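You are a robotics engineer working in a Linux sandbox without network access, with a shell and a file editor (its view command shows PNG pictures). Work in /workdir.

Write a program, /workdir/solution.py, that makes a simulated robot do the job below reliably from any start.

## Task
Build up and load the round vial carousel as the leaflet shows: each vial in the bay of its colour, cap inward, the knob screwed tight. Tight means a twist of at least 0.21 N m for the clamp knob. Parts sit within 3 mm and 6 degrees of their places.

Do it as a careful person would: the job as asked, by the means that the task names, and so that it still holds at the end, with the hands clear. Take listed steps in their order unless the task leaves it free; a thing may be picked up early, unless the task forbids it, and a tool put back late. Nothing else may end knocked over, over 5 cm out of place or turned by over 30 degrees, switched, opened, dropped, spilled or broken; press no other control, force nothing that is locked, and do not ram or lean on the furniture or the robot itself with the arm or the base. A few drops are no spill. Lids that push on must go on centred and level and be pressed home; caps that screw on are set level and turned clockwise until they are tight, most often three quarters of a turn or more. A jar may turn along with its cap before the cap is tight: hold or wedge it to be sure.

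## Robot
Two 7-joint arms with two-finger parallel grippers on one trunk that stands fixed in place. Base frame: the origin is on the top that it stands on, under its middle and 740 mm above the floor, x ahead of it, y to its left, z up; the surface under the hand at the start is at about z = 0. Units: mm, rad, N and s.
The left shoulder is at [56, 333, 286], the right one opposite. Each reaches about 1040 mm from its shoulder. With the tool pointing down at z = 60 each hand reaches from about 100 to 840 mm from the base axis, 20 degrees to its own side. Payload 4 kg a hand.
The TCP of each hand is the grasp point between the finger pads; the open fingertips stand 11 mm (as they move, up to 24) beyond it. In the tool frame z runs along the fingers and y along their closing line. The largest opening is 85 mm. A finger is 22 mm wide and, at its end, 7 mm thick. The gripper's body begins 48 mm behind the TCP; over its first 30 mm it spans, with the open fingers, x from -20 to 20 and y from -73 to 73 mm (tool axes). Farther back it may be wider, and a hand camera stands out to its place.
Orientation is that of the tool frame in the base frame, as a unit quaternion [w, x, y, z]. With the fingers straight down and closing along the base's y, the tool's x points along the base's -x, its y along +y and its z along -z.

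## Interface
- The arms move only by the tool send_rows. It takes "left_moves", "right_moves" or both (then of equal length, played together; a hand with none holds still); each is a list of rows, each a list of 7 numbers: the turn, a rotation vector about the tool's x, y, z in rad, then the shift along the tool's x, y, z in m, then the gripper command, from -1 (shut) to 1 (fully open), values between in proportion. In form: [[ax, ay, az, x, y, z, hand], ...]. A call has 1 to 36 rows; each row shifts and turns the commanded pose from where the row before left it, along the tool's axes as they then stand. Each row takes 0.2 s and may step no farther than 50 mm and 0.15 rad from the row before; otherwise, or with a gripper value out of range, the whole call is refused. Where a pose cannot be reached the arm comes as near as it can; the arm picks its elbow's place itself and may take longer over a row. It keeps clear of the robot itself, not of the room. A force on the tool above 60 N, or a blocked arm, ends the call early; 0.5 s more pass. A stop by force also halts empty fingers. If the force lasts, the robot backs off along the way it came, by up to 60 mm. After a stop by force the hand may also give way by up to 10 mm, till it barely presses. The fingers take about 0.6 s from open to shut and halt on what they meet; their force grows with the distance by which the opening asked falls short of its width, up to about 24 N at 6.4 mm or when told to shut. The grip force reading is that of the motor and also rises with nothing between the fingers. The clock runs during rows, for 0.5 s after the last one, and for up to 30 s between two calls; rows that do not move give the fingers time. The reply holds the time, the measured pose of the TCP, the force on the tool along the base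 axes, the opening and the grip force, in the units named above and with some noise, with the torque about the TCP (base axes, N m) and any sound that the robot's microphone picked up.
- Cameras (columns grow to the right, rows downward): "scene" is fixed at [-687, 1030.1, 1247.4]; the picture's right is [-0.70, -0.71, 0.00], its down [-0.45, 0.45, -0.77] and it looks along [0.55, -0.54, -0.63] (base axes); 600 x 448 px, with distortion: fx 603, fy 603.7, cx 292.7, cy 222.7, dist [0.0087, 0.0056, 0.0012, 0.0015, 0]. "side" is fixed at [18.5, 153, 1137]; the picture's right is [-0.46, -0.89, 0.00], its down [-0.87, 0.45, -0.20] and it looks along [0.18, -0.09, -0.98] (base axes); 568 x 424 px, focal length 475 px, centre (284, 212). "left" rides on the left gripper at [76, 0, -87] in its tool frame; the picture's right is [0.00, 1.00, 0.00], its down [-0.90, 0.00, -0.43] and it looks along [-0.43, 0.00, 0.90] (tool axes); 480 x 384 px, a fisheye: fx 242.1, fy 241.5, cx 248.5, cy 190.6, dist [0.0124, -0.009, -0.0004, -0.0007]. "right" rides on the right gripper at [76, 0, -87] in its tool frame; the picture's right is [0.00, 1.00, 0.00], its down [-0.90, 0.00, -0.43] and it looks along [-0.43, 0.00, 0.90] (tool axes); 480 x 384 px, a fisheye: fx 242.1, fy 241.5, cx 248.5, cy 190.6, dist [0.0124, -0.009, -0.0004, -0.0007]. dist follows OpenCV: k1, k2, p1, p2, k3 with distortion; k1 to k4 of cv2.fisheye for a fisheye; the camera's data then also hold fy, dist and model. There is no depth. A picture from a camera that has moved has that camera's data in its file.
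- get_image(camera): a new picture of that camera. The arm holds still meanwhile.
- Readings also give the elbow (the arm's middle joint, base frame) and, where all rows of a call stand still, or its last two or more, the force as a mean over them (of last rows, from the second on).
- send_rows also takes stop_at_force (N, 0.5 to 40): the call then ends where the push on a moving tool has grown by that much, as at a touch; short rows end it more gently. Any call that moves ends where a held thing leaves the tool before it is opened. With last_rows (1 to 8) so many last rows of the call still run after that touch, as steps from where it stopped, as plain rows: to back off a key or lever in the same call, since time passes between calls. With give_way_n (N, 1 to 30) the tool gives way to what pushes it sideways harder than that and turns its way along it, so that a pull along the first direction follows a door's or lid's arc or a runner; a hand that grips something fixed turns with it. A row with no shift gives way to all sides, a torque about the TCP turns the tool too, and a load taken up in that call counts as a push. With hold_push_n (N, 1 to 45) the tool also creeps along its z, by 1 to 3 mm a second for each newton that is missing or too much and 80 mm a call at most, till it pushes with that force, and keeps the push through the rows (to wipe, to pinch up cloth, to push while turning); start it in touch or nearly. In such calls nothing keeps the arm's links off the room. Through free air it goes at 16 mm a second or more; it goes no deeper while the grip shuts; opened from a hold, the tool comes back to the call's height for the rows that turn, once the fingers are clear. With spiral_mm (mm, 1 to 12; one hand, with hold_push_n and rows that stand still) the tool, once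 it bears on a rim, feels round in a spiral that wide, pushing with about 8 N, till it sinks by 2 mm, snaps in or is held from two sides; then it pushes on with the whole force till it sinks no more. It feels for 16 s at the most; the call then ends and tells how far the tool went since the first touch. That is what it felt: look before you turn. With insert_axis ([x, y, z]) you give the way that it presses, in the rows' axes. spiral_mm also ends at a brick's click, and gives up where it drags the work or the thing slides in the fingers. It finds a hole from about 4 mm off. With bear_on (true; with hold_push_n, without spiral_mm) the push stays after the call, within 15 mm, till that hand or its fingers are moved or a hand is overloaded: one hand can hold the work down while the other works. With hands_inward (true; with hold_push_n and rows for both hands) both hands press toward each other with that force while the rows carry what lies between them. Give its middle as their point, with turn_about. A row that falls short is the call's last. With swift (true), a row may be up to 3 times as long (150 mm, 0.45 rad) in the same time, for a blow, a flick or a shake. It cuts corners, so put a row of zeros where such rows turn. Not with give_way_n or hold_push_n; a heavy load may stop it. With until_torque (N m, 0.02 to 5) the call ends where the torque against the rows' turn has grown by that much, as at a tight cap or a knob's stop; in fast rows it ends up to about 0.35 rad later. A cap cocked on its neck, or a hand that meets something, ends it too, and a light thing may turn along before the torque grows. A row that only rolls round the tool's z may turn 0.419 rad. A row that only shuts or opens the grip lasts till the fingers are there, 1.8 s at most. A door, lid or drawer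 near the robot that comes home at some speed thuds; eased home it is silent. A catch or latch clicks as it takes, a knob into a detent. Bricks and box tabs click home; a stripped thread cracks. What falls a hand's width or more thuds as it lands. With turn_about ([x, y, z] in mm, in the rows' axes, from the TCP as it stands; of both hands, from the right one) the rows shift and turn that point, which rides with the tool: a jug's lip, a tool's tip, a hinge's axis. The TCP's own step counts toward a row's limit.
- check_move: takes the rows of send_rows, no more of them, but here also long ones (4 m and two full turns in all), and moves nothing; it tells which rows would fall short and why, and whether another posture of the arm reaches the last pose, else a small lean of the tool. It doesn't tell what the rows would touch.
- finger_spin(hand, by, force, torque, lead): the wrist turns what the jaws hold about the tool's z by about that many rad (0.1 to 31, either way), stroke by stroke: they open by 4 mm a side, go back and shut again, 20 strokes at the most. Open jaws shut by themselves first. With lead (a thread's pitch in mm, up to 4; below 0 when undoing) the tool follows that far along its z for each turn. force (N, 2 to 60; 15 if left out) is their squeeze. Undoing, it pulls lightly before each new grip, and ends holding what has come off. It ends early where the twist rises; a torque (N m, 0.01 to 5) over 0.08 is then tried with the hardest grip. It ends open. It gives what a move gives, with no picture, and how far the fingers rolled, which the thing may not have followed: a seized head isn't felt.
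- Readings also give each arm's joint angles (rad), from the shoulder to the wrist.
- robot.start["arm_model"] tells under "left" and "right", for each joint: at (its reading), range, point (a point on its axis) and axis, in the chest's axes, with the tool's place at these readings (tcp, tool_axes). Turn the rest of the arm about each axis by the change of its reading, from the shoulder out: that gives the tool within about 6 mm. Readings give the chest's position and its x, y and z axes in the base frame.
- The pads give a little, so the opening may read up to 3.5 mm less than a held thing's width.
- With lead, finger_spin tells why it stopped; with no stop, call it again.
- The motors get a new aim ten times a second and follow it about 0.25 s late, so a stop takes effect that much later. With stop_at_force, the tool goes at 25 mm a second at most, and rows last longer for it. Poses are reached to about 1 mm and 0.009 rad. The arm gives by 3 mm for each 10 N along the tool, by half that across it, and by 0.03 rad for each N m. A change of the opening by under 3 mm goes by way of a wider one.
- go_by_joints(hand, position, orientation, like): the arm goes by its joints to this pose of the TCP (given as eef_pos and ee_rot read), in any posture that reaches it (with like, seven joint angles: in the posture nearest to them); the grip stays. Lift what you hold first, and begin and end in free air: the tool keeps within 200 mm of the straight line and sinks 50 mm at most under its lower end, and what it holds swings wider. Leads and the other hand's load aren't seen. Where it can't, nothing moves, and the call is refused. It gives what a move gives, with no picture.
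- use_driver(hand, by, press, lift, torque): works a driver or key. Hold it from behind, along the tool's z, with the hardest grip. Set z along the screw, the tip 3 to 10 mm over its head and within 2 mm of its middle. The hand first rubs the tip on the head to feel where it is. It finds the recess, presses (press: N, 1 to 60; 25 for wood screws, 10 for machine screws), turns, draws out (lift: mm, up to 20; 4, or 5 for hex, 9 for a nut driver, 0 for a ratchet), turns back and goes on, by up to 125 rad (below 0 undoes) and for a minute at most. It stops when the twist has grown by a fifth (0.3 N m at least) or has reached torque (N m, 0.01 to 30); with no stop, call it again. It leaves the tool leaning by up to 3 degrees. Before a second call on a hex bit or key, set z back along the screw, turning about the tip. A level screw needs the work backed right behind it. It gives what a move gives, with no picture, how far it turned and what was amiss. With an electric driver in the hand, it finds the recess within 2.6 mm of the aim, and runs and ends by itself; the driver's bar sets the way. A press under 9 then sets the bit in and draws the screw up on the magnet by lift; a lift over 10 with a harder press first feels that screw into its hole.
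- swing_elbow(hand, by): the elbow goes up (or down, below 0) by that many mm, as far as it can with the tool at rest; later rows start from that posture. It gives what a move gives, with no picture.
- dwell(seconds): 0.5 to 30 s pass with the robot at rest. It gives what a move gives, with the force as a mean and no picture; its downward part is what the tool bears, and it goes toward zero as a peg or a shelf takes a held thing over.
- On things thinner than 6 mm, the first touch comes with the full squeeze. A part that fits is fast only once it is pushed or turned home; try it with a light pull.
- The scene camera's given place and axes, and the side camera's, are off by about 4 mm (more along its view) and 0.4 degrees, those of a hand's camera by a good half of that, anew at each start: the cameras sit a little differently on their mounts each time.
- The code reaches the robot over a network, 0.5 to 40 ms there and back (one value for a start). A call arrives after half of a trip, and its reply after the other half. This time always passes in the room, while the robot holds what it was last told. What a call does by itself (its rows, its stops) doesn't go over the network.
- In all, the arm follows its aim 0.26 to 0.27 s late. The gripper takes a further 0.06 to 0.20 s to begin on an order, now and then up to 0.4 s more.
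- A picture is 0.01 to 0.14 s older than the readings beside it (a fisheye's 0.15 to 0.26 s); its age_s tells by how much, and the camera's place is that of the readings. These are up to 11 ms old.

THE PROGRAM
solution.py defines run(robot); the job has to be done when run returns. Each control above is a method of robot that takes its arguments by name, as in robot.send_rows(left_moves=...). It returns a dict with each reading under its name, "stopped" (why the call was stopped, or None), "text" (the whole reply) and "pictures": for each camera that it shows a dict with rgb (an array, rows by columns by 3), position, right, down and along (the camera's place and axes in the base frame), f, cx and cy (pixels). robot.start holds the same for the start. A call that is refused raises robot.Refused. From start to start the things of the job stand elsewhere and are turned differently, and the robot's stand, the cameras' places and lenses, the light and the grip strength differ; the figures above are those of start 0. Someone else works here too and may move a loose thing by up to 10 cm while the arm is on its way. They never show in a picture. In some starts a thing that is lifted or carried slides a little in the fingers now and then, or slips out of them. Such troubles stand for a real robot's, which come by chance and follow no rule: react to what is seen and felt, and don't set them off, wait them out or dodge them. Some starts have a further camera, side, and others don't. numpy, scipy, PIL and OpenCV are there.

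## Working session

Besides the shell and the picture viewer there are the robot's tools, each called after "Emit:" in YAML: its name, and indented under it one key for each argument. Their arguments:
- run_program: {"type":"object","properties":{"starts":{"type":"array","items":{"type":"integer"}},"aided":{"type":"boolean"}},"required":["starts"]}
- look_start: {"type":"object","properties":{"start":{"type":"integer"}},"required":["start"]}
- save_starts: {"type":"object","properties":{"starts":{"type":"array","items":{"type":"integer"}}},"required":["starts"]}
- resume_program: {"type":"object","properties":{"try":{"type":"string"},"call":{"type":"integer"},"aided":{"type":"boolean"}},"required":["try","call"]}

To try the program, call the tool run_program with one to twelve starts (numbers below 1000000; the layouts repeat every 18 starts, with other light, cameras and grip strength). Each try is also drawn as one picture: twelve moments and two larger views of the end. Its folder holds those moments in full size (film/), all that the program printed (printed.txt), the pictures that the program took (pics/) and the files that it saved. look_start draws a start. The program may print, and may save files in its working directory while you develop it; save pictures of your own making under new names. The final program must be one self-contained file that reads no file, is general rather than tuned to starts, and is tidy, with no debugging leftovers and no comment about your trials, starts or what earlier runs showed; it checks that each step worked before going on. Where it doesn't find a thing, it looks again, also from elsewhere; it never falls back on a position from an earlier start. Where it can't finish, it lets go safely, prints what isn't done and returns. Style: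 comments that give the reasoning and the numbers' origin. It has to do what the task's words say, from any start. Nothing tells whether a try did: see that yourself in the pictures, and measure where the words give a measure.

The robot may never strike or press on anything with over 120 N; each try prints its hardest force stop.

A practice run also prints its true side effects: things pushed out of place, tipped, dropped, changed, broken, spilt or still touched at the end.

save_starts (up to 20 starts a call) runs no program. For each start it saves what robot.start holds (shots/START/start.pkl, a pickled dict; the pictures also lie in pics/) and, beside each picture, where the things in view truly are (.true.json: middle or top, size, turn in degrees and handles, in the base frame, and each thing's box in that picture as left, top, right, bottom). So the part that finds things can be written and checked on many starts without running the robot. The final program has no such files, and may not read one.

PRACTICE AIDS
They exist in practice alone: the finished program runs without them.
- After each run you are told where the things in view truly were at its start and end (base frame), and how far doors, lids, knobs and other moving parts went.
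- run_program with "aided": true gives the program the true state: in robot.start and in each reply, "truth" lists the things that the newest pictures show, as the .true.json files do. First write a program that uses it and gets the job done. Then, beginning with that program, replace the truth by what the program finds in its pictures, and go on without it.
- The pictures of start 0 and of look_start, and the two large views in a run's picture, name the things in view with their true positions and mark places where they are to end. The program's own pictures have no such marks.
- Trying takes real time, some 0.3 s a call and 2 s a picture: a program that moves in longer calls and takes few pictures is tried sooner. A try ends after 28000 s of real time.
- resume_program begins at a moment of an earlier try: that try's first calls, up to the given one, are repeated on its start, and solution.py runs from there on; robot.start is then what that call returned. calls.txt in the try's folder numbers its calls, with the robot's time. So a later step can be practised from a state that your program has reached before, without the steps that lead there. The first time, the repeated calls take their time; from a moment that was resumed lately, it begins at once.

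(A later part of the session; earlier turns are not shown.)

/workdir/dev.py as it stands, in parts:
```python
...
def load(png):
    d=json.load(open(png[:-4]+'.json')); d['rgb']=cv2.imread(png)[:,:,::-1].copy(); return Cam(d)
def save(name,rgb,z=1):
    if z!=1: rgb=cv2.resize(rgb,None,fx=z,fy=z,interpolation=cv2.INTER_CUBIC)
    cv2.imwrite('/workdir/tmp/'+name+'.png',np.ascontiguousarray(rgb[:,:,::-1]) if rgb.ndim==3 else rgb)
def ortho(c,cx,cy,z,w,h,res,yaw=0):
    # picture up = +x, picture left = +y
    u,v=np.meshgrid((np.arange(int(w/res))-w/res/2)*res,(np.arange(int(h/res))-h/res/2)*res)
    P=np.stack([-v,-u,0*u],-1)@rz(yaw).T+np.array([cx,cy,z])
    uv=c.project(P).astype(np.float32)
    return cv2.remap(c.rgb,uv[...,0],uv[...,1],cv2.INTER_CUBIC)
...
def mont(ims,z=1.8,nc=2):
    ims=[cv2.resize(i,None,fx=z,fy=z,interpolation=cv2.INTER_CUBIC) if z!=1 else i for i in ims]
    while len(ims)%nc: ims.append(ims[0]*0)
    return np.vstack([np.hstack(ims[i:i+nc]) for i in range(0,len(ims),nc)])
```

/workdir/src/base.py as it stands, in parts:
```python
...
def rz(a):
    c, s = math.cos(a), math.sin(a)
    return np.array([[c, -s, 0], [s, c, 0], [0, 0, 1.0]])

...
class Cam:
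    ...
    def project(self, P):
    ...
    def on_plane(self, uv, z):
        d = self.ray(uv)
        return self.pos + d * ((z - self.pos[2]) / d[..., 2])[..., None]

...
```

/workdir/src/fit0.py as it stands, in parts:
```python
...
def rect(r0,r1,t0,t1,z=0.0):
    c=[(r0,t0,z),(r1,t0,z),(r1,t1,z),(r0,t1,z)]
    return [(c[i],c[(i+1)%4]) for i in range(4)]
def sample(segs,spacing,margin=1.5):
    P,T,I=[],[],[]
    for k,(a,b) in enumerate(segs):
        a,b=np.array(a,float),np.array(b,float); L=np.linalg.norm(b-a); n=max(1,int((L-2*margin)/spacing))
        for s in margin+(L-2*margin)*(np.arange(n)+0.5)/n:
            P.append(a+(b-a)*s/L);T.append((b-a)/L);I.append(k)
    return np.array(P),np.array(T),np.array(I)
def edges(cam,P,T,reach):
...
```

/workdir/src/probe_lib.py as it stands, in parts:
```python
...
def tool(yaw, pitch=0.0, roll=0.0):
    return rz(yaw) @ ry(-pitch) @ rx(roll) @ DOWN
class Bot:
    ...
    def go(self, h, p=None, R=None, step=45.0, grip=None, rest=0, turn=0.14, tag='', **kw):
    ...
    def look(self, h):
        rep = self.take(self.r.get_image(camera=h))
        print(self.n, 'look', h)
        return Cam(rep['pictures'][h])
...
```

View /workdir/tmp/m1.png

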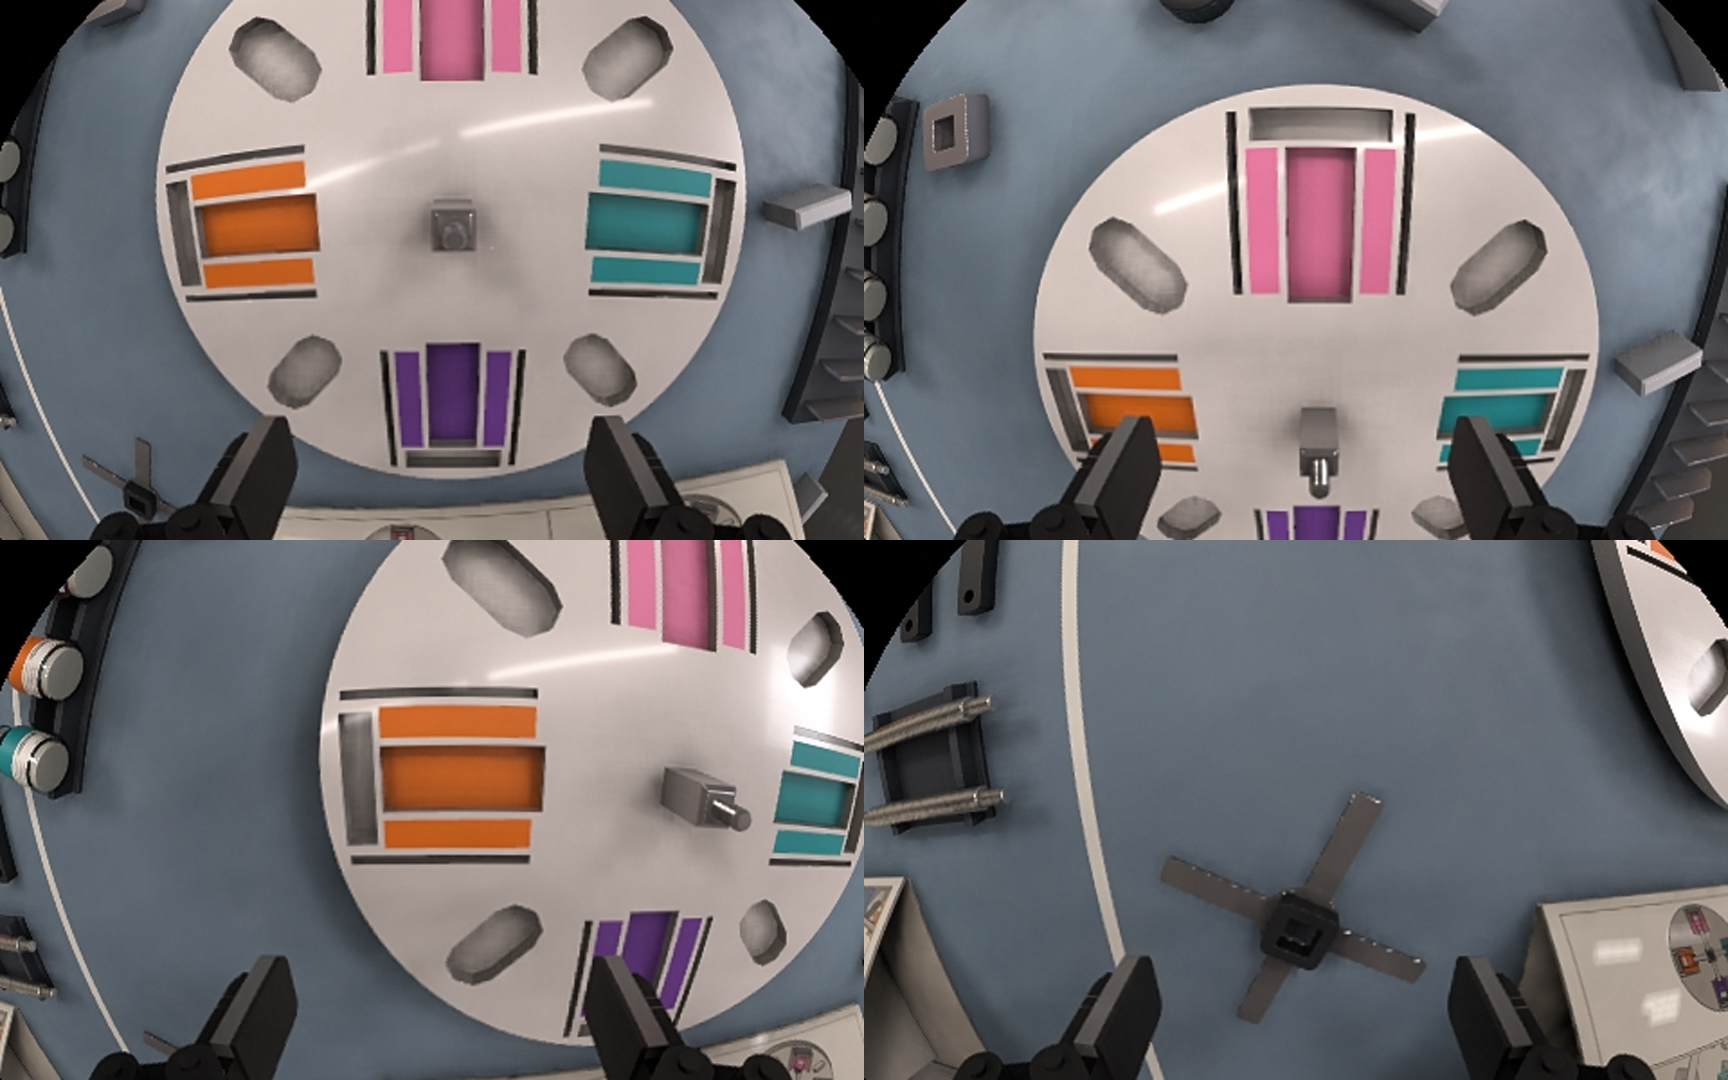

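```bash
cd /workdir; ls runs/004_start0/pics/ | grep png | tr '\n' ' '; cat >> dev.py <<'E'
def pics(run,cam='*'):
    d=glob.glob(f'/workdir/runs/{run:03d}_*')[0] if isinstance(run,int) else run
    return [f for f in sorted(glob.glob(f'{d}/pics/*_{cam}.png')) if not os.path.basename(f).startswith('000')]
E
sed -i "s|^K=\[load.*|K=[load(f) for f in pics(4)[:8]]|" cal0.py; python3 cal0.py; python3 -c "
from dev import *
save('m1',mont([load(f).rgb[::-1,::-1][100:,60:420] for f in pics(4)[8:]],1.6,3))"
```

```text
000_left.png 000_right.png 000_scene.png 000_side.png 003_right.png 005_right.png 008_right.png 010_right.png 013_right.png 015_right.png 017_right.png 020_right.png 063_right.png 066_right.png 068_right.png 070_right.png 073_right.png 075_right.png 078_right.png 080_right.png 083_right.png [ 3.517635e+02  6.098550e+01  3.033080e+01  9.030000e-02 -2.601300e+00
  1.605200e+00 -1.381050e+01  2.700000e-03 -4.020000e-02  7.790000e-02
  1.093600e+00] 2.245696026052564
[ 3.511891e+02  6.116730e+01  2.840810e+01  4.340000e-02 -2.859300e+00
  6.828400e+00 -3.405370e+01  4.400000e-03 -2.850000e-02  3.420000e-02
  1.215400e+00] 0.9729694220773386
[ 3.510395e+02  6.135730e+01  2.865650e+01  2.490000e-02 -3.538100e+00
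  8.766700e+00 -4.174150e+01  5.400000e-03 -2.550000e-02  1.650000e-02
  1.253700e+00] 0.4890790020086491
[ 3.510272e+02  6.146350e+01  2.859530e+01  1.650000e-02 -3.564900e+00
  9.128700e+00 -4.269290e+01  4.900000e-03 -2.310000e-02  8.500000e-03
  1.256800e+00] 0.420894176829343
[ 3.511015e+02  6.150070e+01  2.871830e+01  1.170000e-02 -3.448300e+00
  8.763300e+00 -3.991300e+01  3.100000e-03 -2.140000e-02  4.200000e-03
  1.240800e+00] 0.41784921034964145
[ 0.0592  0.3392 -0.6668 -0.0031] 158 0.5705978284589827
[ 7.470e-02 -3.300e-03  5.998e-01 -3.000e-04] 194 0.22031858838102011
[ 2.1546e+00 -5.0630e-01 -5.5302e+00  3.0000e-04] 157 0.13856543618135342
[ 1.0090e-01 -4.0850e-01 -1.9876e+00  1.6000e-03] 133 0.16999230269051904
[ 1.769e-01 -1.778e-01  2.100e+00  2.000e-04] 122 0.40695756131111127
[-1.2165e+00 -1.6600e-01 -4.4235e+00  2.6000e-03] 102 0.23607312744519554
[ 7.6970e-01 -5.8280e-01  2.7072e+00  2.1000e-03] 107 0.1441281415265505
[-3.7210e-01  1.8227e+00 -6.4482e+00  1.4000e-03] 114 0.18294938738740166
{'stripA0': -3.86, 'stripA1': 30.39, 'stripA2': 6.69, 'stripA3': -15.18, 'stripB0': 6.89, 'stripB1': 29.69, 'stripB2': -3.64, 'stripB3': -15.18, 'slotA0': -7.48, 'slotA2': 7.83, 'slotA3': -14.84, 'slotB2': -7.68, 'stop2': 6.31, 'vial0': 3.21, 'vial1': 29.04, 'vial2': 3.37, 'vial3': -13.79, 'slotB0': 8.09, 'stop0': 6.16, 'slotB3': -15.46, 'slotA1': 32.27, 'stop1': 32.46, 'stop3': -29.38, 'slotB1': 32.54}
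```

View /workdir/tmp/m1.png

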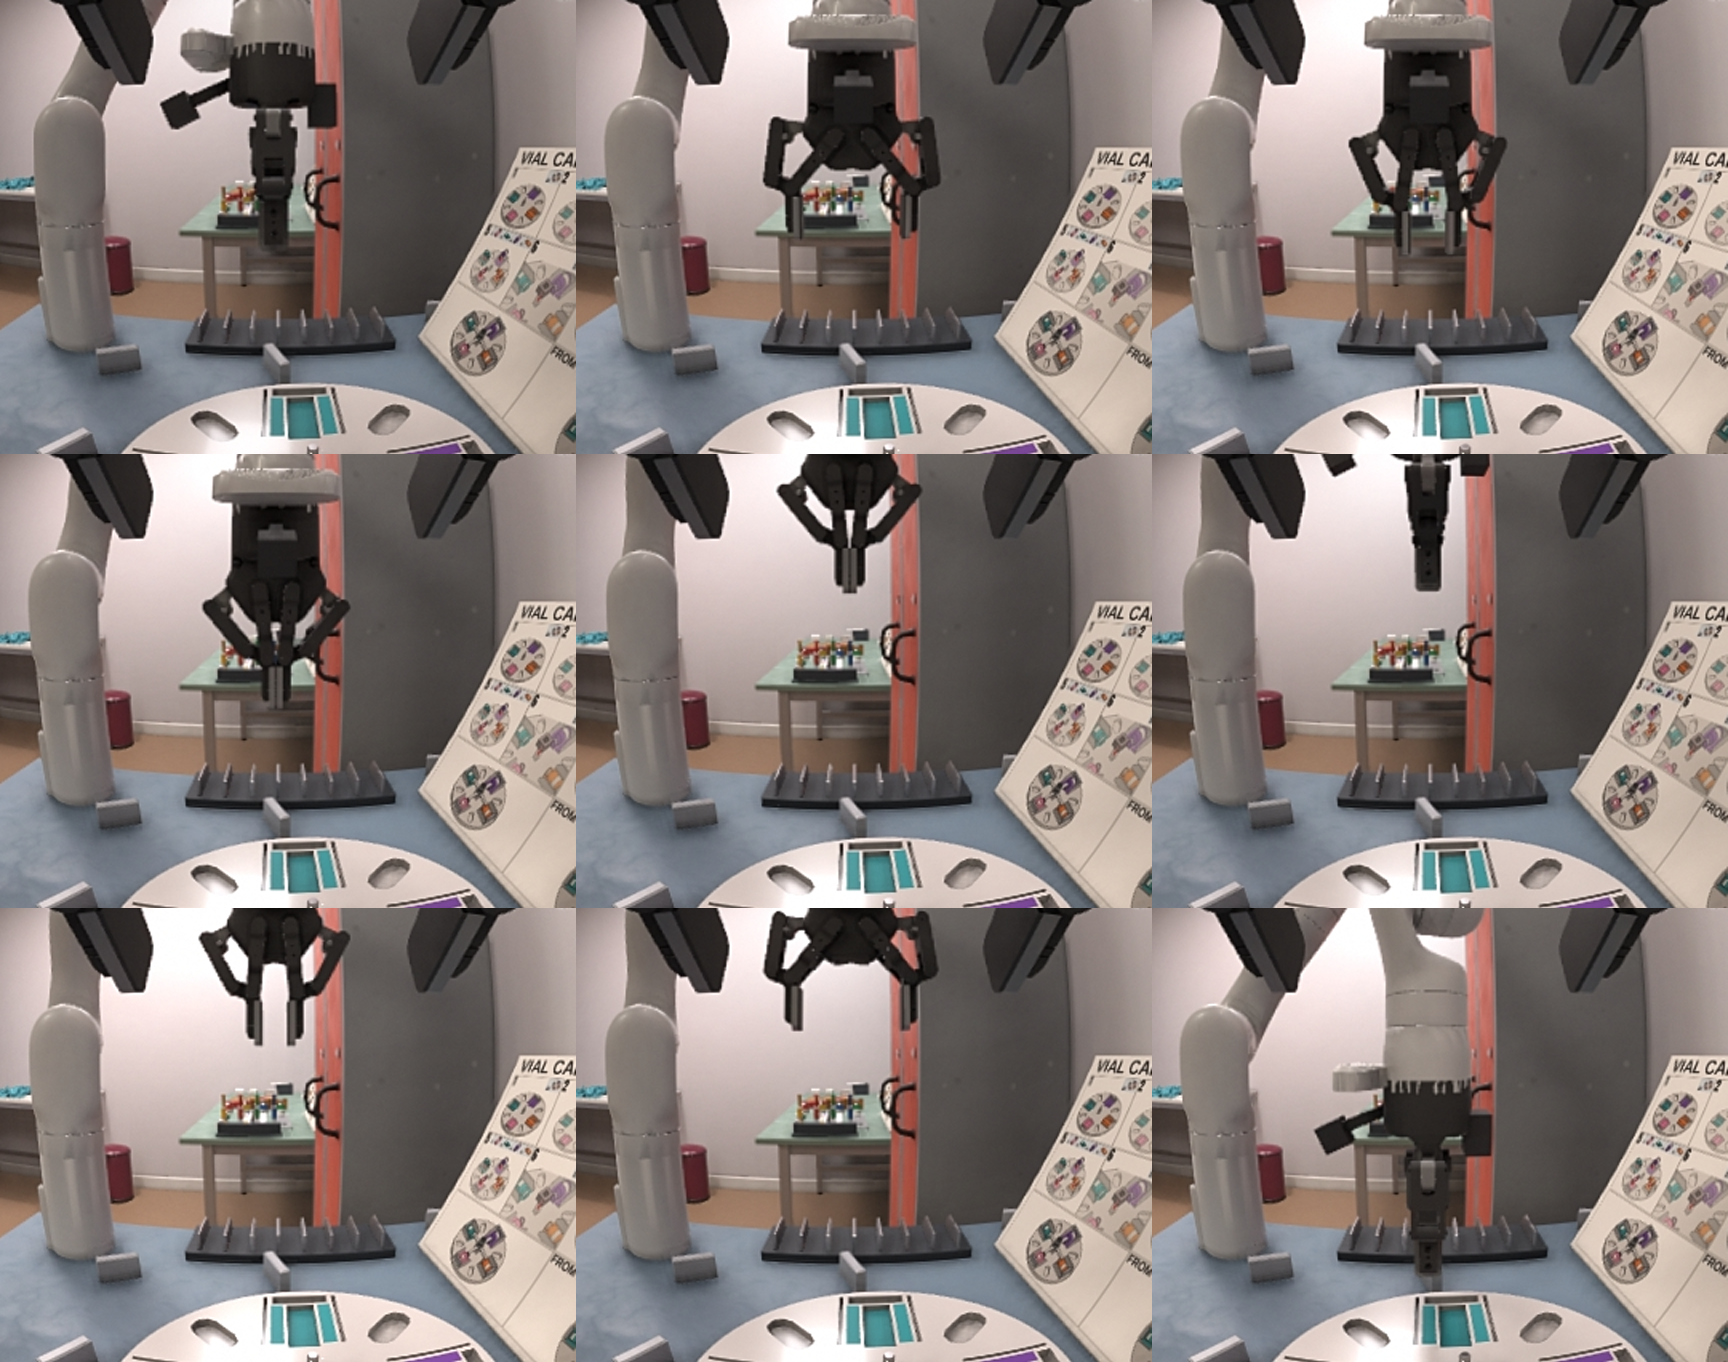

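```bash
cd /workdir; python3 -c "
from dev import *
ims=[]
for f in pics(4)[:8]:
    im=ortho(load(f),354,60,34,300,300,0.7).copy()
    for k in range(4):
        for t in (-22,22):
            c=np.array([[63,t-6],[121,t-6],[121,t+6],[63,t+6]])@rz(k*np.pi/2)[:2,:2].T
            cv2.polylines(im,[np.round((214-c[:,::-1]/0.7)*16).astype(np.int32)],True,(0,255,0),1,cv2.LINE_AA,4)
    ims.append(im)
save('m1',mont(ims,1,4))"
```

```text
(no output)
```

View /workdir/tmp/m1.png

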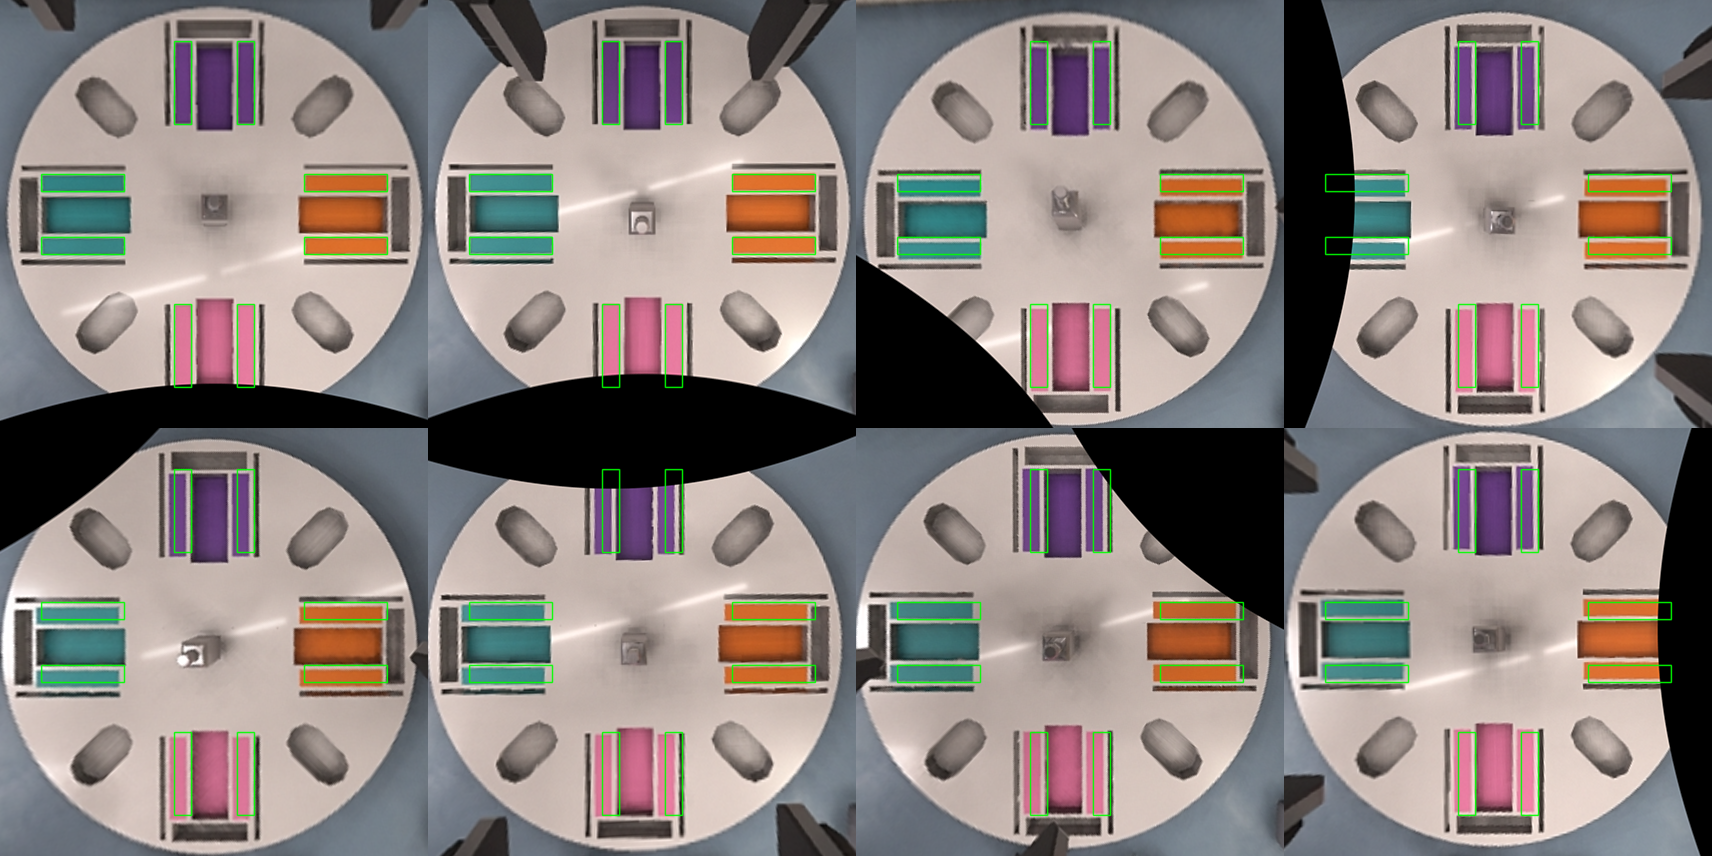

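```bash
cd /workdir; cat > cal0.py <<'E'
from dev import *
from fit0 import *
import copy
K=[load(f) for f in pics(4)[:8]]
segs=[];names=[]
tpl=np.zeros((300,300),np.float32)
for k in range(4):
    Q=rz(k*np.pi/2)
    for nm,sg in (('stripA',rect(63,121,16,28)),('stripB',rect(63,121,-28,-16)),('slotA',rect(62.6,135.4,31.1,34.9)),('slotB',rect(62.6,135.4,-34.9,-31.1)),('stop',rect(123.6,136.4,-26.4,26.4)),('vial',rect(59,121,-12.7,12.7))):
        for j,(a,b) in enumerate(sg): segs.append((Q@a,Q@b)); names.append(f'{nm}{j}')
        c=np.array([Q@a for a,b in sg])[:,:2]
        cv2.fillPoly(tpl,[np.round((150-c[:,::-1])*16).astype(np.int32)],1.0,cv2.LINE_AA,4)
P,T,I=sample(segs,4,1.2); nm=np.array(names)[I]
use=np.char.startswith(nm,'strip')
obs=[]
for c in K:
    g=ortho(c,354,60,34,330,330,1.0).min(2).astype(np.float32); g[g==0]=np.median(g)
    r=cv2.matchTemplate(-g,tpl,cv2.TM_CCOEFF_NORMED); v,u=np.unravel_index(r.argmax(),r.shape)
    y=np.array([354+15-v,60+15-u,34,0.])
    W=lambda y:P@rz(y[3]).T+y[:3]
    for reach in (2,1.5,1.5):
        o=edges(c,W(y),T@rz(y[3]).T,reach)
        y=least_squares(lambda y:(((c.project(W(y))-o[0])*o[1]).sum(1))[o[2]&use],y,loss='cauchy',f_scale=0.3,x_scale=[1,1,1,.005]).x
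    obs.append(o); print(r.max(),np.round(y,3))
def cams(x):
    out=[]
    for k in K:
        c=copy.copy(k); c.pos=k.pos+k.R.T@x[4:7]; c.R=Rot.from_rotvec(x[7:10]).as_matrix()@k.R; out.append(c)
    return out
def world(x,P): return (P*x[10])@rz(x[3]).T+x[:3]
x=np.array([354,60,34,0,0,0,0,0,0,0,1.0])
for reach in (1.5,1.5,1.5):
    def res(x): return np.concatenate([(((c.project(world(x,P))-o[0])*o[1]).sum(1))[o[2]&use] for c,o in zip(cams(x),obs)])
    x=least_squares(res,x,loss='soft_l1',f_scale=0.3,x_scale=[1,1,1,.005,1,1,1,.005,.005,.005,.005]).x
    print(np.round(x,4).tolist(),np.median(np.abs(res(x))))
    obs=[edges(c,world(x,P),T@rz(x[3]).T,reach) for c in cams(x)]
for c,o in zip(cams(x),obs):
    f=lambda d:(((c.project(world(x,P)+np.array([d[0],d[1],d[2]])+np.cross([0,0,d[3]],world(x,P)-x[:3]))-o[0])*o[1]).sum(1))[o[2]&use]
    d=least_squares(f,np.zeros(4),loss='cauchy',f_scale=0.3).x; print(np.round(d,4).tolist(),(o[2]&use).sum(),np.median(np.abs(f(d))))
acc={}
for c,o in zip(cams(x),obs):
    W=c.on_plane(o[0],x[2]); L=(W-x[:3])@rz(x[3]); N=np.stack([T[:,1],-T[:,0],0*T[:,0]],1)
    e=((L-P)*N).sum(1)
    for n_,v,k in zip(nm,e,o[2]):
        if k: acc.setdefault(n_,[]).append(v)
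print({str(k):round(float(np.median(v)),2) for k,v in sorted(acc.items())})
pickle.dump(x,open('tmp/cal0.pkl','wb'))
E
python3 cal0.py
```

```text
0.5602931 [3.53907e+02 6.00500e+01 3.42700e+01 1.00000e-03]
0.50081795 [3.54749e+02 6.02790e+01 3.40930e+01 2.00000e-03]
0.5598651 [3.51214e+02 6.03410e+01 3.31030e+01 3.00000e-03]
0.5150955 [3.50679e+02 6.27010e+01 3.37430e+01 2.00000e-03]
0.5784341 [3.51172e+02 6.36490e+01 3.43780e+01 3.00000e-03]
0.54859054 [3.52982e+02 6.57590e+01 3.39250e+01 2.00000e-03]
0.5736593 [3.54755e+02 6.53750e+01 3.40810e+01 2.00000e-03]
0.53114444 [3.56328e+02 6.35870e+01 3.39630e+01 3.00000e-03]
[353.4321, 63.0373, 31.3453, 0.0071, 1.833, -2.3023, 2.4314, 0.0029, -0.0055, 0.0032, 0.9982] 0.14689784968741243
[353.429, 63.0409, 31.3523, 0.0077, 1.7927, -2.2774, 2.2905, 0.003, -0.0059, 0.0038, 0.999] 0.1529068593481991
[353.4278, 63.0396, 31.3532, 0.0083, 1.7836, -2.2916, 2.3069, 0.003, -0.0061, 0.0043, 0.9989] 0.15286694070214213
[0.0582, -0.1133, 0.2427, -0.0009] 227 0.18879031552586303
[-0.0139, -0.0557, 0.1304, -0.0003] 194 0.17491551073898645
[-0.039, 0.0167, 0.0769, 0.0004] 236 0.10186437787696812
[-0.022, 0.064, -0.2761, -0.0] 201 0.17963344218906846
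[-0.0184, -0.0065, -0.1189, 0.0002] 217 0.09376053147788702
[0.1637, -0.0497, 0.098, -0.0003] 213 0.20009825687502206
[-0.1248, 0.0245, -0.088, 0.0002] 223 0.09002162809662732
[0.0711, 0.0724, -0.1965, 0.0004] 220 0.1782165045699592
{'slotA0': -0.03, 'slotA1': -0.33, 'slotA2': -0.18, 'slotA3': 0.08, 'slotB0': -0.26, 'slotB1': -0.48, 'slotB2': 0.01, 'slotB3': 0.03, 'stop0': -0.25, 'stop1': -0.36, 'stop2': -0.15, 'stop3': 0.08, 'stripA0': -0.08, 'stripA1': -0.13, 'stripA2': -0.09, 'stripA3': 0.03, 'stripB0': -0.13, 'stripB1': -0.13, 'stripB2': -0.05, 'stripB3': -0.04, 'vial0': 0.22, 'vial1': -0.21, 'vial2': 0.26, 'vial3': 0.28}
```

```bash
cd /workdir; cat > src/p4.py <<'E'
def run(robot):
    b = Bot(robot)
    D = np.array([353.4, 63, 34.])
    b.go('right', [350, -250, 250])
    for p, yaw in (([380, 200, 150], 0), ([400, -40, 150], 0), ([270, 60, 140], 1.57), ([420, 100, 180], 1.57), ([300, 160, 150], 3.1), ([260, -30, 150], 3.1), ([354, 130, 120], 4.7)):
        b.go('left', p, tool(yaw), rest=3); b.look('left')
    b.go('left', [250, 200, 150], tool(3.14), grip=-1)
    for p, z in (([230, 190], 40), ([300, 100], 75)):
        b.go('left', [*p, 100]); b.go('left', [*p, z], rest=2)
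        b.go('left', [*p, z - 25], step=1.0, stop_at_force=3, tag='touch')
        b.go('left', rest=2)
        b.go('left', [*p, 100])
    # finger into the oval dent, push along the rim
    c = D[:2] + 106 * np.array([-1, 1]) / 2 ** .5
    b.go('left', [*c, 100], tool(3.14 - 0.785))
    b.go('left', [*c, 70], rest=2)
    b.go('left', [*c, 40], step=1.0, stop_at_force=3, tag='dent')
    p = b.aim['left'][0] + [0, 0, 2]
    b.go('left', p, rest=2)
    b.go('left', p + np.array([1, 1, 0]) * 12, step=1, stop_at_force=8, tag='push')
    b.go('left', rest=2)
    b.go('left', p, rest=2)
    b.go('left', p + [0, 0, 100], rest=3, grip=1); b.look('left')
    # low views
    b.go('left', [250, 300, 200], tool(0), rest=1)
    b.go('left', [230, 350, 70], tool(0, 0.3), rest=3); b.look('left')
    b.go('left', [250, 330, 200], tool(0), rest=1)
    b.go('left', [350, 330, 110], tool(1.57), rest=3); b.look('left')
    b.go('left', [330, 360, 200], tool(1.57), rest=3); b.look('left')
    b.go('right', [300, -120, 70], tool(0.6, 0.5), rest=3); b.look('right')
    b.go('right', [300, -120, 150], tool(0.0, 0.0), rest=1)
    b.go('right', [500, -200, 60], tool(0.0, 0.3), rest=3); b.look('right')
    b.go('right', [590, -190, 80], tool(0.0, 0.0), rest=3); b.look('right')
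    b.go('right', [350, -250, 200], tool(0.0, 0.0), rest=3); b.look('right')
    b.go('right', [250, -220, 110], tool(-1.57, 0.0), rest=3); b.look('right')
    b.go('right', [200, -40, 70], tool(-3.1, 0.4), rest=3); b.look('right')
    b.go('right', [250, -220, 200], tool(-1.57, 0.0))
E
cat src/base.py src/probe_lib.py src/p4.py > solution.py
```

```text
(no output)
```

Emit:
run_program:
  starts: [0]

```text
start 0: the program ran to its end; ended at 92 s after 58 calls; force stops 0; side effects: none; picture: runs/005_start0/film.png
truly, at the start (base frame, mm): bay fin middle [232.0, 361.0, 22.0], turned -91.0 degrees; bay fin middle [266.0, 360.0, 22.0], turned -91.0 degrees; bay fin middle [300.0, 360.0, 22.0], turned -91.0 degrees; bay fin middle [334.0, 360.0, 22.0], turned -91.0 degrees; bay fin middle [368.0, 359.0, 22.0], turned -91.0 degrees; bay fin middle [402.0, 359.0, 22.0], turned -91.0 degrees; bay fin middle [436.0, 358.0, 22.0], turned -91.0 degrees; bay fin middle [470.0, 358.0, 22.0], turned -91.0 degrees; end stop middle [159.0, 86.0, 17.0], turned 151.0 degrees; end stop middle [330.0, 270.0, 17.0], turned 22.0 degrees; end stop middle [583.0, 383.0, 17.0], turned 68.0 degrees; end stop middle [144.0, 258.0, 17.0], turned 120.0 degrees; orange cap vial middle [272.0, -244.0, 27.0], turned 156.0 degrees; purple cap vial middle [179.0, -202.0, 27.0], turned -24.0 degrees; teal cap vial middle [318.0, -264.0, 27.0], turned 156.0 degrees; pink cap vial middle [225.0, -222.0, 27.0], turned -24.0 degrees
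truly, at the end (base frame, mm): bay fin middle [232.0, 361.0, 22.0], turned -91.0 degrees; bay fin middle [266.0, 360.0, 22.0], turned -91.0 degrees; bay fin middle [300.0, 360.0, 22.0], turned -91.0 degrees; bay fin middle [334.0, 360.0, 22.0], turned -91.0 degrees; bay fin middle [368.0, 359.0, 22.0], turned -91.0 degrees; bay fin middle [402.0, 359.0, 22.0], turned -91.0 degrees; bay fin middle [436.0, 358.0, 22.0], turned -91.0 degrees; bay fin middle [470.0, 358.0, 22.0], turned -91.0 degrees; end stop middle [159.0, 86.0, 17.0], turned 151.0 degrees; end stop middle [330.0, 270.0, 17.0], turned 22.0 degrees; end stop middle [583.0, 383.0, 17.0], turned 68.0 degrees; end stop middle [144.0, 258.0, 17.0], turned 120.0 degrees; orange cap vial middle [272.0, -244.0, 27.0], turned 156.0 degrees; purple cap vial middle [179.0, -202.0, 27.0], turned -24.0 degrees; teal cap vial middle [318.0, -264.0, 27.0], turned 156.0 degrees; pink cap vial middle [225.0, -222.0, 27.0], turned -24.0 degrees
.] err [ 11.4 -43.7  59. ] [-0.05   0.165 -0.195] F [-0.6, -0.7, 0.0] T [0.02, -0.02, -0.01] w 85.2 t 73.7 [0.487, 0.148, -0.148, 2.529, 0.443, 0.15, 2.478]
     ['right hand out of reach, approached as far as the arm can: row 5 (row 5: joint 4 at its end (1 is at the shoulder); short by 39.0 mm and 0.122 rad)', 'the left forearm leant on something, up to 8 N', 'hardest press of base, trunk or arm so far: 117 N', 'stops so far: 5']
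46 look right
47  r [ 300. -120.  150.] err [ 1.3  0.8 -0.2] [-0.002 -0.004  0.002] F [-0.5, 0.2, -0.6] T [0.01, -0.02, 0.0] w 85.2 t 75.2 [0.422, 0.286, -0.361, 2.135, 0.154, 0.744, 2.262]
     ['hardest press of base, trunk or arm so far: 117 N', 'stops so far: 5']
48  r [ 500. -200.   60.] err [-0.1  2.3  3.2] [-0.001 -0.007  0.004] F [0.51, -0.16, -0.32] T [-0.02, -0.01, 0.03] w 85.2 t 77.6 [0.361, 0.576, 0.0, 2.098, 0.536, 0.208, 2.276]
     ['hardest press of base, trunk or arm so far: 117 N', 'stops so far: 5']
49 look right
50  r [ 590. -190.   80.] err [3.3 0.6 1.5] [ 0.004 -0.008  0.004] F [0.03, -0.14, 0.47] T [-0.01, 0.0, 0.0] w 85.2 t 79.5 [0.073, 0.822, -0.326, 1.422, 0.295, 0.937, 2.669]
     ['hardest press of base, trunk or arm so far: 117 N', 'stops so far: 5']
51 look right
52  r [ 350. -250.  200.] err [0.9 0.7 0.9] [ 0.004 -0.008  0.004] F [-0.35, -0.01, 0.33] T [0.02, -0.02, -0.04] w 85.2 t 82.0 [-0.15, 0.148, -0.466, 2.098, 0.084, 0.904, 2.782]
     ['the left forearm leant on something, up to 12 N', 'hardest press of base, trunk or arm so far: 117 N', 'stops so far: 5']
53 look right
54  r [ 250. -220.  110.] err [ 1.1 -0.2 -0.1] [-0.001 -0.004  0.005] F [0.06, 0.06, -0.16] T [0.0, -0.02, 0.01] w 85.2 t 85.5 [0.284, 0.199, -0.271, 2.48, 0.124, 0.471, 0.916]
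     ['the left forearm leant on something, up to 8 N', 'hardest press of base, trunk or arm so far: 117 N', 'stops so far: 5']
55 look right
56  r [200. -40.  70.] err [ 0.4 -0.1 -0.8] [-0.003 -0.005  0.004] F [-0.22, 0.32, -0.13] T [0.02, 0.02, 0.01] w 85.2 t 89.1 [0.84, 0.611, -0.012, 2.026, -0.375, 0.82, -0.504]
     ['the left forearm leant on something, up to 8 N', 'hardest press of base, trunk or arm so far: 117 N', 'stops so far: 5']
57 look right
58  r [ 250. -220.  200.] err [ 1.3 -1.6 -0.3] [ 0.    -0.008  0.006] F [0.7, 0.5, -0.7] T [0.01, 0.0, -0.01] w 85.2 t 92.1 [0.443, -0.066, -0.068, 2.311, 0.0, 0.888, 1.068]
     ['the left forearm leant on something, up to 9 N', 'hardest press of base, trunk or arm so far: 117 N', 'stops so far: 5']
```

```bash
cd /workdir; cat runs/005_start0/printed.txt | cut -c1-240 | grep -v look | sed -n 8,34p
```

```text
14  l [354. 130. 120.] err [-0.8  0.7  1.3] [-0.001 -0.001 -0.002] F [0.22, 0.32, -0.18] T [-0.03, -0.04, -0.01] w 85.2 t 21.5 [0.639, 0.38, 0.061, 2.086, -0.037, 0.674, -2.11]
16  l [250. 200. 150.] err [-1.5  0.8  0.9] [-0.    -0.006  0.004] F [-0.2, -0.3, -0.5] T [0.01, -0.02, -0.01] w 0.1 t 24.4 [0.337, 0.084, -0.279, 2.384, 0.04, 0.674, -0.648]
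17  l [230. 190. 100.] err [-0.2  0.3 -1.7] [ 0.002 -0.004  0.006] F [0.2, -0.1, 0.0] T [0.04, -0.03, -0.02] w 0.1 t 25.3 [0.464, 0.239, -0.262, 2.499, 0.161, 0.415, -0.869]
resync
18  l [230. 190.  40.] err [ 1.3  0.8 11.7] [0.004 0.008 0.002] F [-0.5, 0.7, 1.2] T [0.01, -0.04, -0.01] w 0.1 t 29.6 [-0.183, 1.091, -1.499, 2.527, 1.323, 1.143, -2.271]
     ['left hand out of reach, approached as far as the arm can: row 2 (row 2: joint 4 at its end (1 is at the shoulder); short by 11.0 mm and 0.0 rad)']
resync
20 touch l [230. 190.  15.] err [ 3.2 -4.3 11.5] [ 0.006  0.006 -0.   ] F [1.2, -0.6, 1.0] T [0.0, 0.0, -0.03] w 0.1 t 35.9 [-0.134, 1.248, -1.489, 2.527, 1.428, 1.26, -2.354]
21  l [233.2 185.7  26.5] err [0.  0.  0.1] [-0.002 -0.     0.   ] F [-0.05, 0.2, -0.2] T [0.02, -0.01, -0.03] w 0.1 t 37.0 [-0.134, 1.248, -1.491, 2.527, 1.428, 1.26, -2.354]
22  l [230. 190. 100.] err [-1.4  0.1 -1.7] [-0.002 -0.004 -0.   ] F [-0.1, 0.5, -0.1] T [-0.01, 0.02, 0.0] w 0.1 t 38.0 [-0.239, 1.084, -1.738, 2.468, 1.121, 1.295, -2.206]
23  l [300. 100. 100.] err [-0.3 -2.9  0.4] [0.004 0.006 0.   ] F [-0.5, -0.2, -0.2] T [-0.03, -0.01, -0.01] w 0.1 t 39.1 [-0.079, 1.159, -1.609, 2.117, 1.173, 1.396, -2.009]
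24  l [300. 100.  75.] err [ 1.5 -2.3  0.6] [-0.002 -0.     0.   ] F [0.39, -0.26, -0.44] T [-0.02, 0.0, -0.03] w 0.1 t 40.2 [-0.07, 1.19, -1.55, 2.147, 1.241, 1.353, -2.033]
STOPPED stopped in row 22 (left hand): the force on the tool changed by as much as was asked; the commanded pose now lies on the row's line, as far along as the tool got
resync
25 touch l [300. 100.  50.] err [-0.8  0.1  5.1] [-0.002 -0.     0.   ] F [1.0, -0.7, -0.1] T [-0.02, 0.0, 0.0] w 0.1 t 45.2 [-0.061, 1.225, -1.508, 2.175, 1.299, 1.33, -2.068]
     ["stopped in row 22 (left hand): the force on the tool changed by as much as was asked; the commanded pose now lies on the row's line, as far along as the tool got"]
26  l [299.2 100.1  55.1] err [0.1 0.  0. ] [0. 0. 0.] F [-0.4, -0.17, -0.01] T [0.0, -0.02, 0.0] w 0.1 t 46.3 [-0.061, 1.225, -1.508, 2.175, 1.299, 1.33, -2.068]
27  l [300. 100. 100.] err [-2.1 -0.7  2.6] [-0.002 -0.002  0.   ] F [0.5, 0.7, -0.1] T [0.01, 0.03, 0.03] w 0.1 t 47.0 [-0.087, 1.141, -1.609, 2.135, 1.169, 1.379, -2.014]
28  l [278.4 138.  100. ] err [ 0.3 -0.8  1.4] [ 0.002 -0.001 -0.004] F [-0.2, -0.2, -0.2] T [0.02, 0.0, 0.0] w 0.1 t 48.8 [-0.147, 1.239, -1.756, 2.267, 1.199, 1.497, -1.347]
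29  l [278.4 138.   70. ] err [-1.6 -0.9  1.8] [-0.002 -0.004 -0.002] F [-0.11, -0.17, -0.75] T [0.01, 0.03, 0.0] w 0.1 t 49.9 [-0.124, 1.292, -1.684, 2.307, 1.29, 1.466, -1.396]
STOPPED stopped in row 29 (left hand): the force on the tool changed by as much as was asked; the commanded pose now lies on the row's line, as far along as the tool got
resync
30 dent l [278.4 138.   40. ] err [-0.  -0.2  5. ] [-0.002 -0.004  0.001] F [-0.1, -0.5, -0.6] T [-0.02, -0.01, -0.01] w 0.1 t 56.1 [-0.115, 1.344, -1.616, 2.328, 1.377, 1.45, -1.419]
     ["stopped in row 29 (left hand): the force on the tool changed by as much as was asked; the commanded pose now lies on the row's line, as far along as the tool got"]
31  l [278.4 137.8  47. ] err [-0.7  0.1 -0.6] [0. 0. 0.] F [-0.12, -0.26, -0.33] T [0.03, 0.03, 0.01] w 0.1 t 57.3 [-0.115, 1.34, -1.62, 2.33, 1.374, 1.449, -1.421]
STOPPED stopped in row 13 (left hand): the force on the tool changed by as much as was asked; the commanded pose now lies on the row's line, as far along as the tool got
resync
```

```bash
cd /workdir; cat runs/005_start0/printed.txt | cut -c1-330 | grep -v look | sed -n 35,62p
```

```text
32 push l [290.4 149.8  47. ] err [-4.2 -4.8 -0.1] [ 0.    -0.    -0.003] F [0.3, 0.1, 0.5] T [0.02, 0.0, 0.02] w 0.1 t 60.5 [-0.152, 1.339, -1.62, 2.323, 1.372, 1.45, -1.377]
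     ["stopped in row 13 (left hand): the force on the tool changed by as much as was asked; the commanded pose now lies on the row's line, as far along as the tool got"]
33  l [286.2 145.   46.9] err [ 0.1  0.  -1.2] [0. 0. 0.] F [0.06, 0.21, -0.14] T [0.0, 0.02, 0.02] w 0.1 t 61.6 [-0.152, 1.342, -1.618, 2.325, 1.375, 1.449, -1.379]
34  l [278.4 137.8  47. ] err [0.8 1.4 0.4] [-0.001 -0.002  0.003] F [3.15, 0.82, 1.33] T [0.03, -0.05, -0.01] w 0.1 t 62.7 [-0.12, 1.33, -1.616, 2.33, 1.37, 1.44, -1.415]
35  l [278.4 137.8 147. ] err [ 0.4  0.5 -2.9] [ 0.002 -0.001  0.   ] F [-0.1, 0.12, 0.88] T [-0.03, 0.04, -0.05] w 84.6 t 64.4 [-0.178, 1.155, -1.847, 2.213, 1.084, 1.531, -1.295]
STOPPED stopped in row 9 (left hand): the arm was blocked (forearm on something outside); the commanded pose is now the measured one
resync
37  l [250. 300. 200.] err [ 14.7 -99.9 -32.3] [-0.006  0.006  1.368] F [-0.1, 0.8, 0.6] T [0.03, -0.01, -0.02] w 84.6 t 66.7 [-0.298, 1.251, -2.114, 2.302, 0.97, 1.719, -0.368]
     ['the left forearm leant on something, up to 62 N', 'hardest press of base, trunk or arm so far: 60 N', 'stops so far: 1', 'stopped in row 9 (left hand): the arm was blocked (forearm on something outside); the commanded pose is now the measured one']
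STOPPED stopped in row 3 (left hand): the arm was blocked (forearm on something outside); the commanded pose is now the measured one
resync
38  l [230. 350.  70.] err [  31.  -140.5   91.2] [-0.194  0.242  1.254] F [0.6, -0.4, 0.2] T [0.03, 0.03, 0.02] w 84.6 t 67.6 [-0.297, 1.255, -2.117, 2.339, 0.97, 1.724, -0.298]
     ['the left forearm leant on something, up to 44 N', 'hardest press of base, trunk or arm so far: 60 N', 'stops so far: 2', 'stopped in row 3 (left hand): the arm was blocked (forearm on something outside); the commanded pose is now the measured one']
STOPPED stopped in row 2 (left hand): the arm was blocked (forearm on something outside); the commanded pose is now the measured one
resync
40  l [250. 330. 200.] err [   7.3 -120.8  -38.2] [-0.002 -0.008  1.198] F [0.0, -0.2, 0.2] T [-0.02, 0.0, 0.01] w 84.6 t 68.5 [-0.297, 1.253, -2.122, 2.342, 0.962, 1.716, -0.234]
     ['the left forearm leant on something, up to 58 N', 'hardest press of base, trunk or arm so far: 60 N', 'stops so far: 3', 'stopped in row 2 (left hand): the arm was blocked (forearm on something outside); the commanded pose is now the measured one']
STOPPED stopped in row 2 (left hand): the arm was blocked (forearm on something outside); the commanded pose is now the measured one
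resync
41  l [350. 330. 110.] err [ -91.1 -120.1   50.4] [ 0.007 -0.01  -0.386] F [-0.8, 0.0, -0.1] T [0.01, 0.03, 0.01] w 84.6 t 69.3 [-0.297, 1.253, -2.115, 2.344, 0.967, 1.716, -0.22]
     ['the left forearm leant on something, up to 56 N', 'hardest press of base, trunk or arm so far: 60 N', 'stops so far: 4', 'stopped in row 2 (left hand): the arm was blocked (forearm on something outside); the commanded pose is now the measured one']
STOPPED stopped in row 2 (left hand): the arm was blocked (forearm on something outside); the commanded pose is now the measured one
resync
43  l [330. 360. 200.] err [ -70.2 -148.1  -34.7] [ 0.013 -0.01  -0.422] F [0.8, 1.9, 1.4] T [-0.19, 0.04, -0.07] w 84.6 t 70.4 [-0.295, 1.253, -2.133, 2.334, 0.953, 1.738, -0.185]
     ['the left forearm leant on something, up to 120 N', 'hardest press of base, trunk or arm so far: 117 N', 'stops so far: 5', 'stopped in row 2 (left hand): the arm was blocked (forearm on something outside); the commanded pose is now the measured one']
resync
45  r [ 300. -120.   70.] err [ 11.4 -43.7  59. ] [-0.05   0.165 -0.195] F [-0.6, -0.7, 0.0] T [0.02, -0.02, -0.01] w 85.2 t 73.7 [0.487, 0.148, -0.148, 2.529, 0.443, 0.15, 2.478]
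     ['right hand out of reach, approached as far as the arm can: row 5 (row 5: joint 4 at its end (1 is at the shoulder); short by 39.0 mm and 0.122 rad)', 'the left forearm leant on something, up to 8 N', 'hardest press of base, trunk or arm so far: 117 N', 'stops so far: 5']
```

View /workdir/runs/005_start0/film.png

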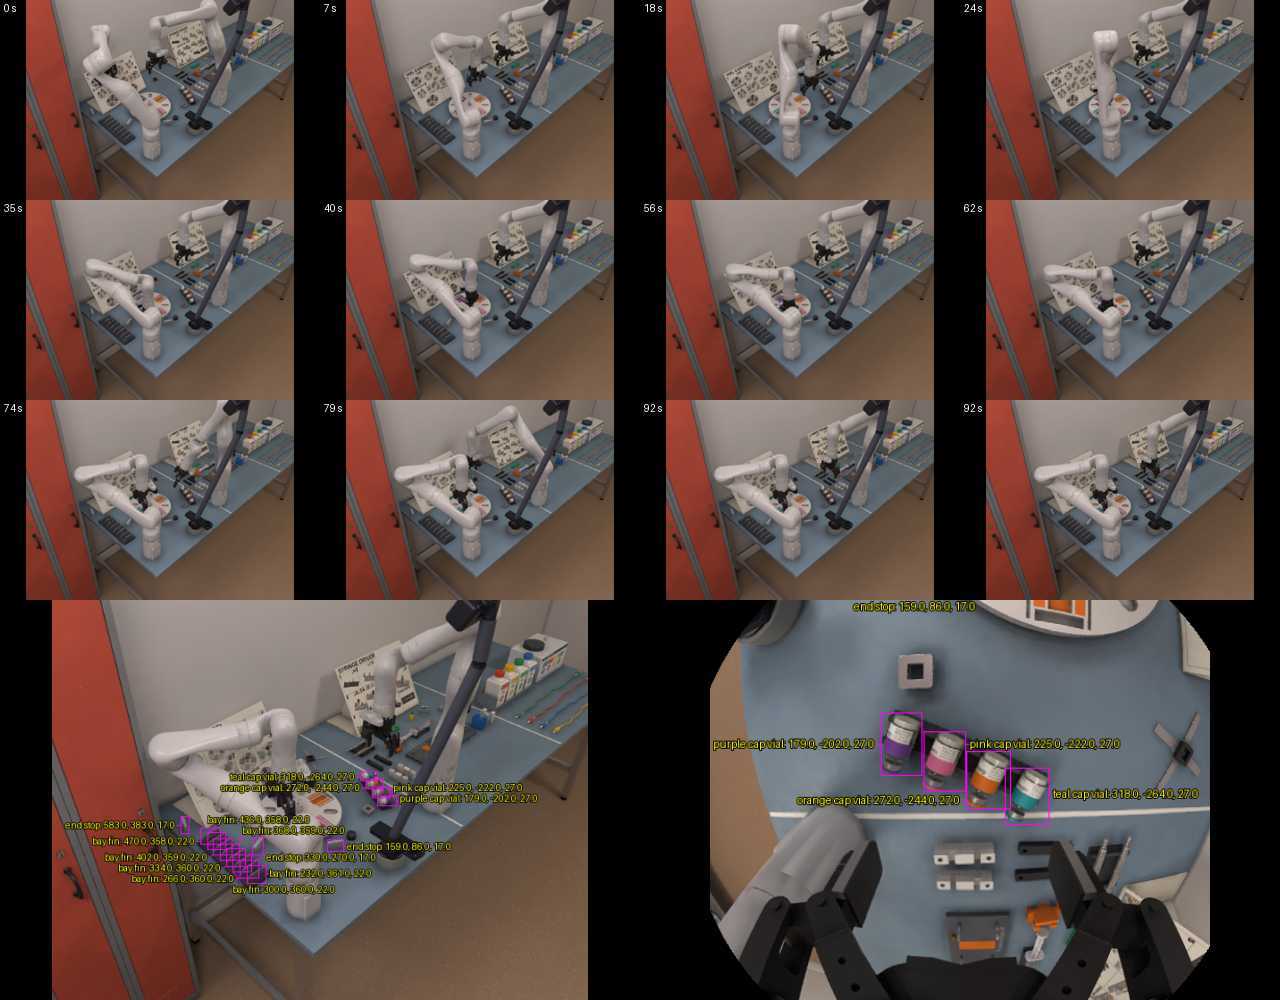

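```bash
cd /workdir; python3 -c "
from dev import *
L=pics(5,'left'); R=pics(5,'right'); print(len(L),len(R))
save('m1',mont([ortho(load(L[i]),354,63,31,330,330,0.6) for i in (4,7)]+[ortho(load(R[3]),354,63,31,330,330,0.6)],1,3))
save('m2',mont([load(f).rgb[:260,40:440] for f in R[:3]+R[4:6]+L[-1:]],1.5,3))
"
```

```text
11 6
```

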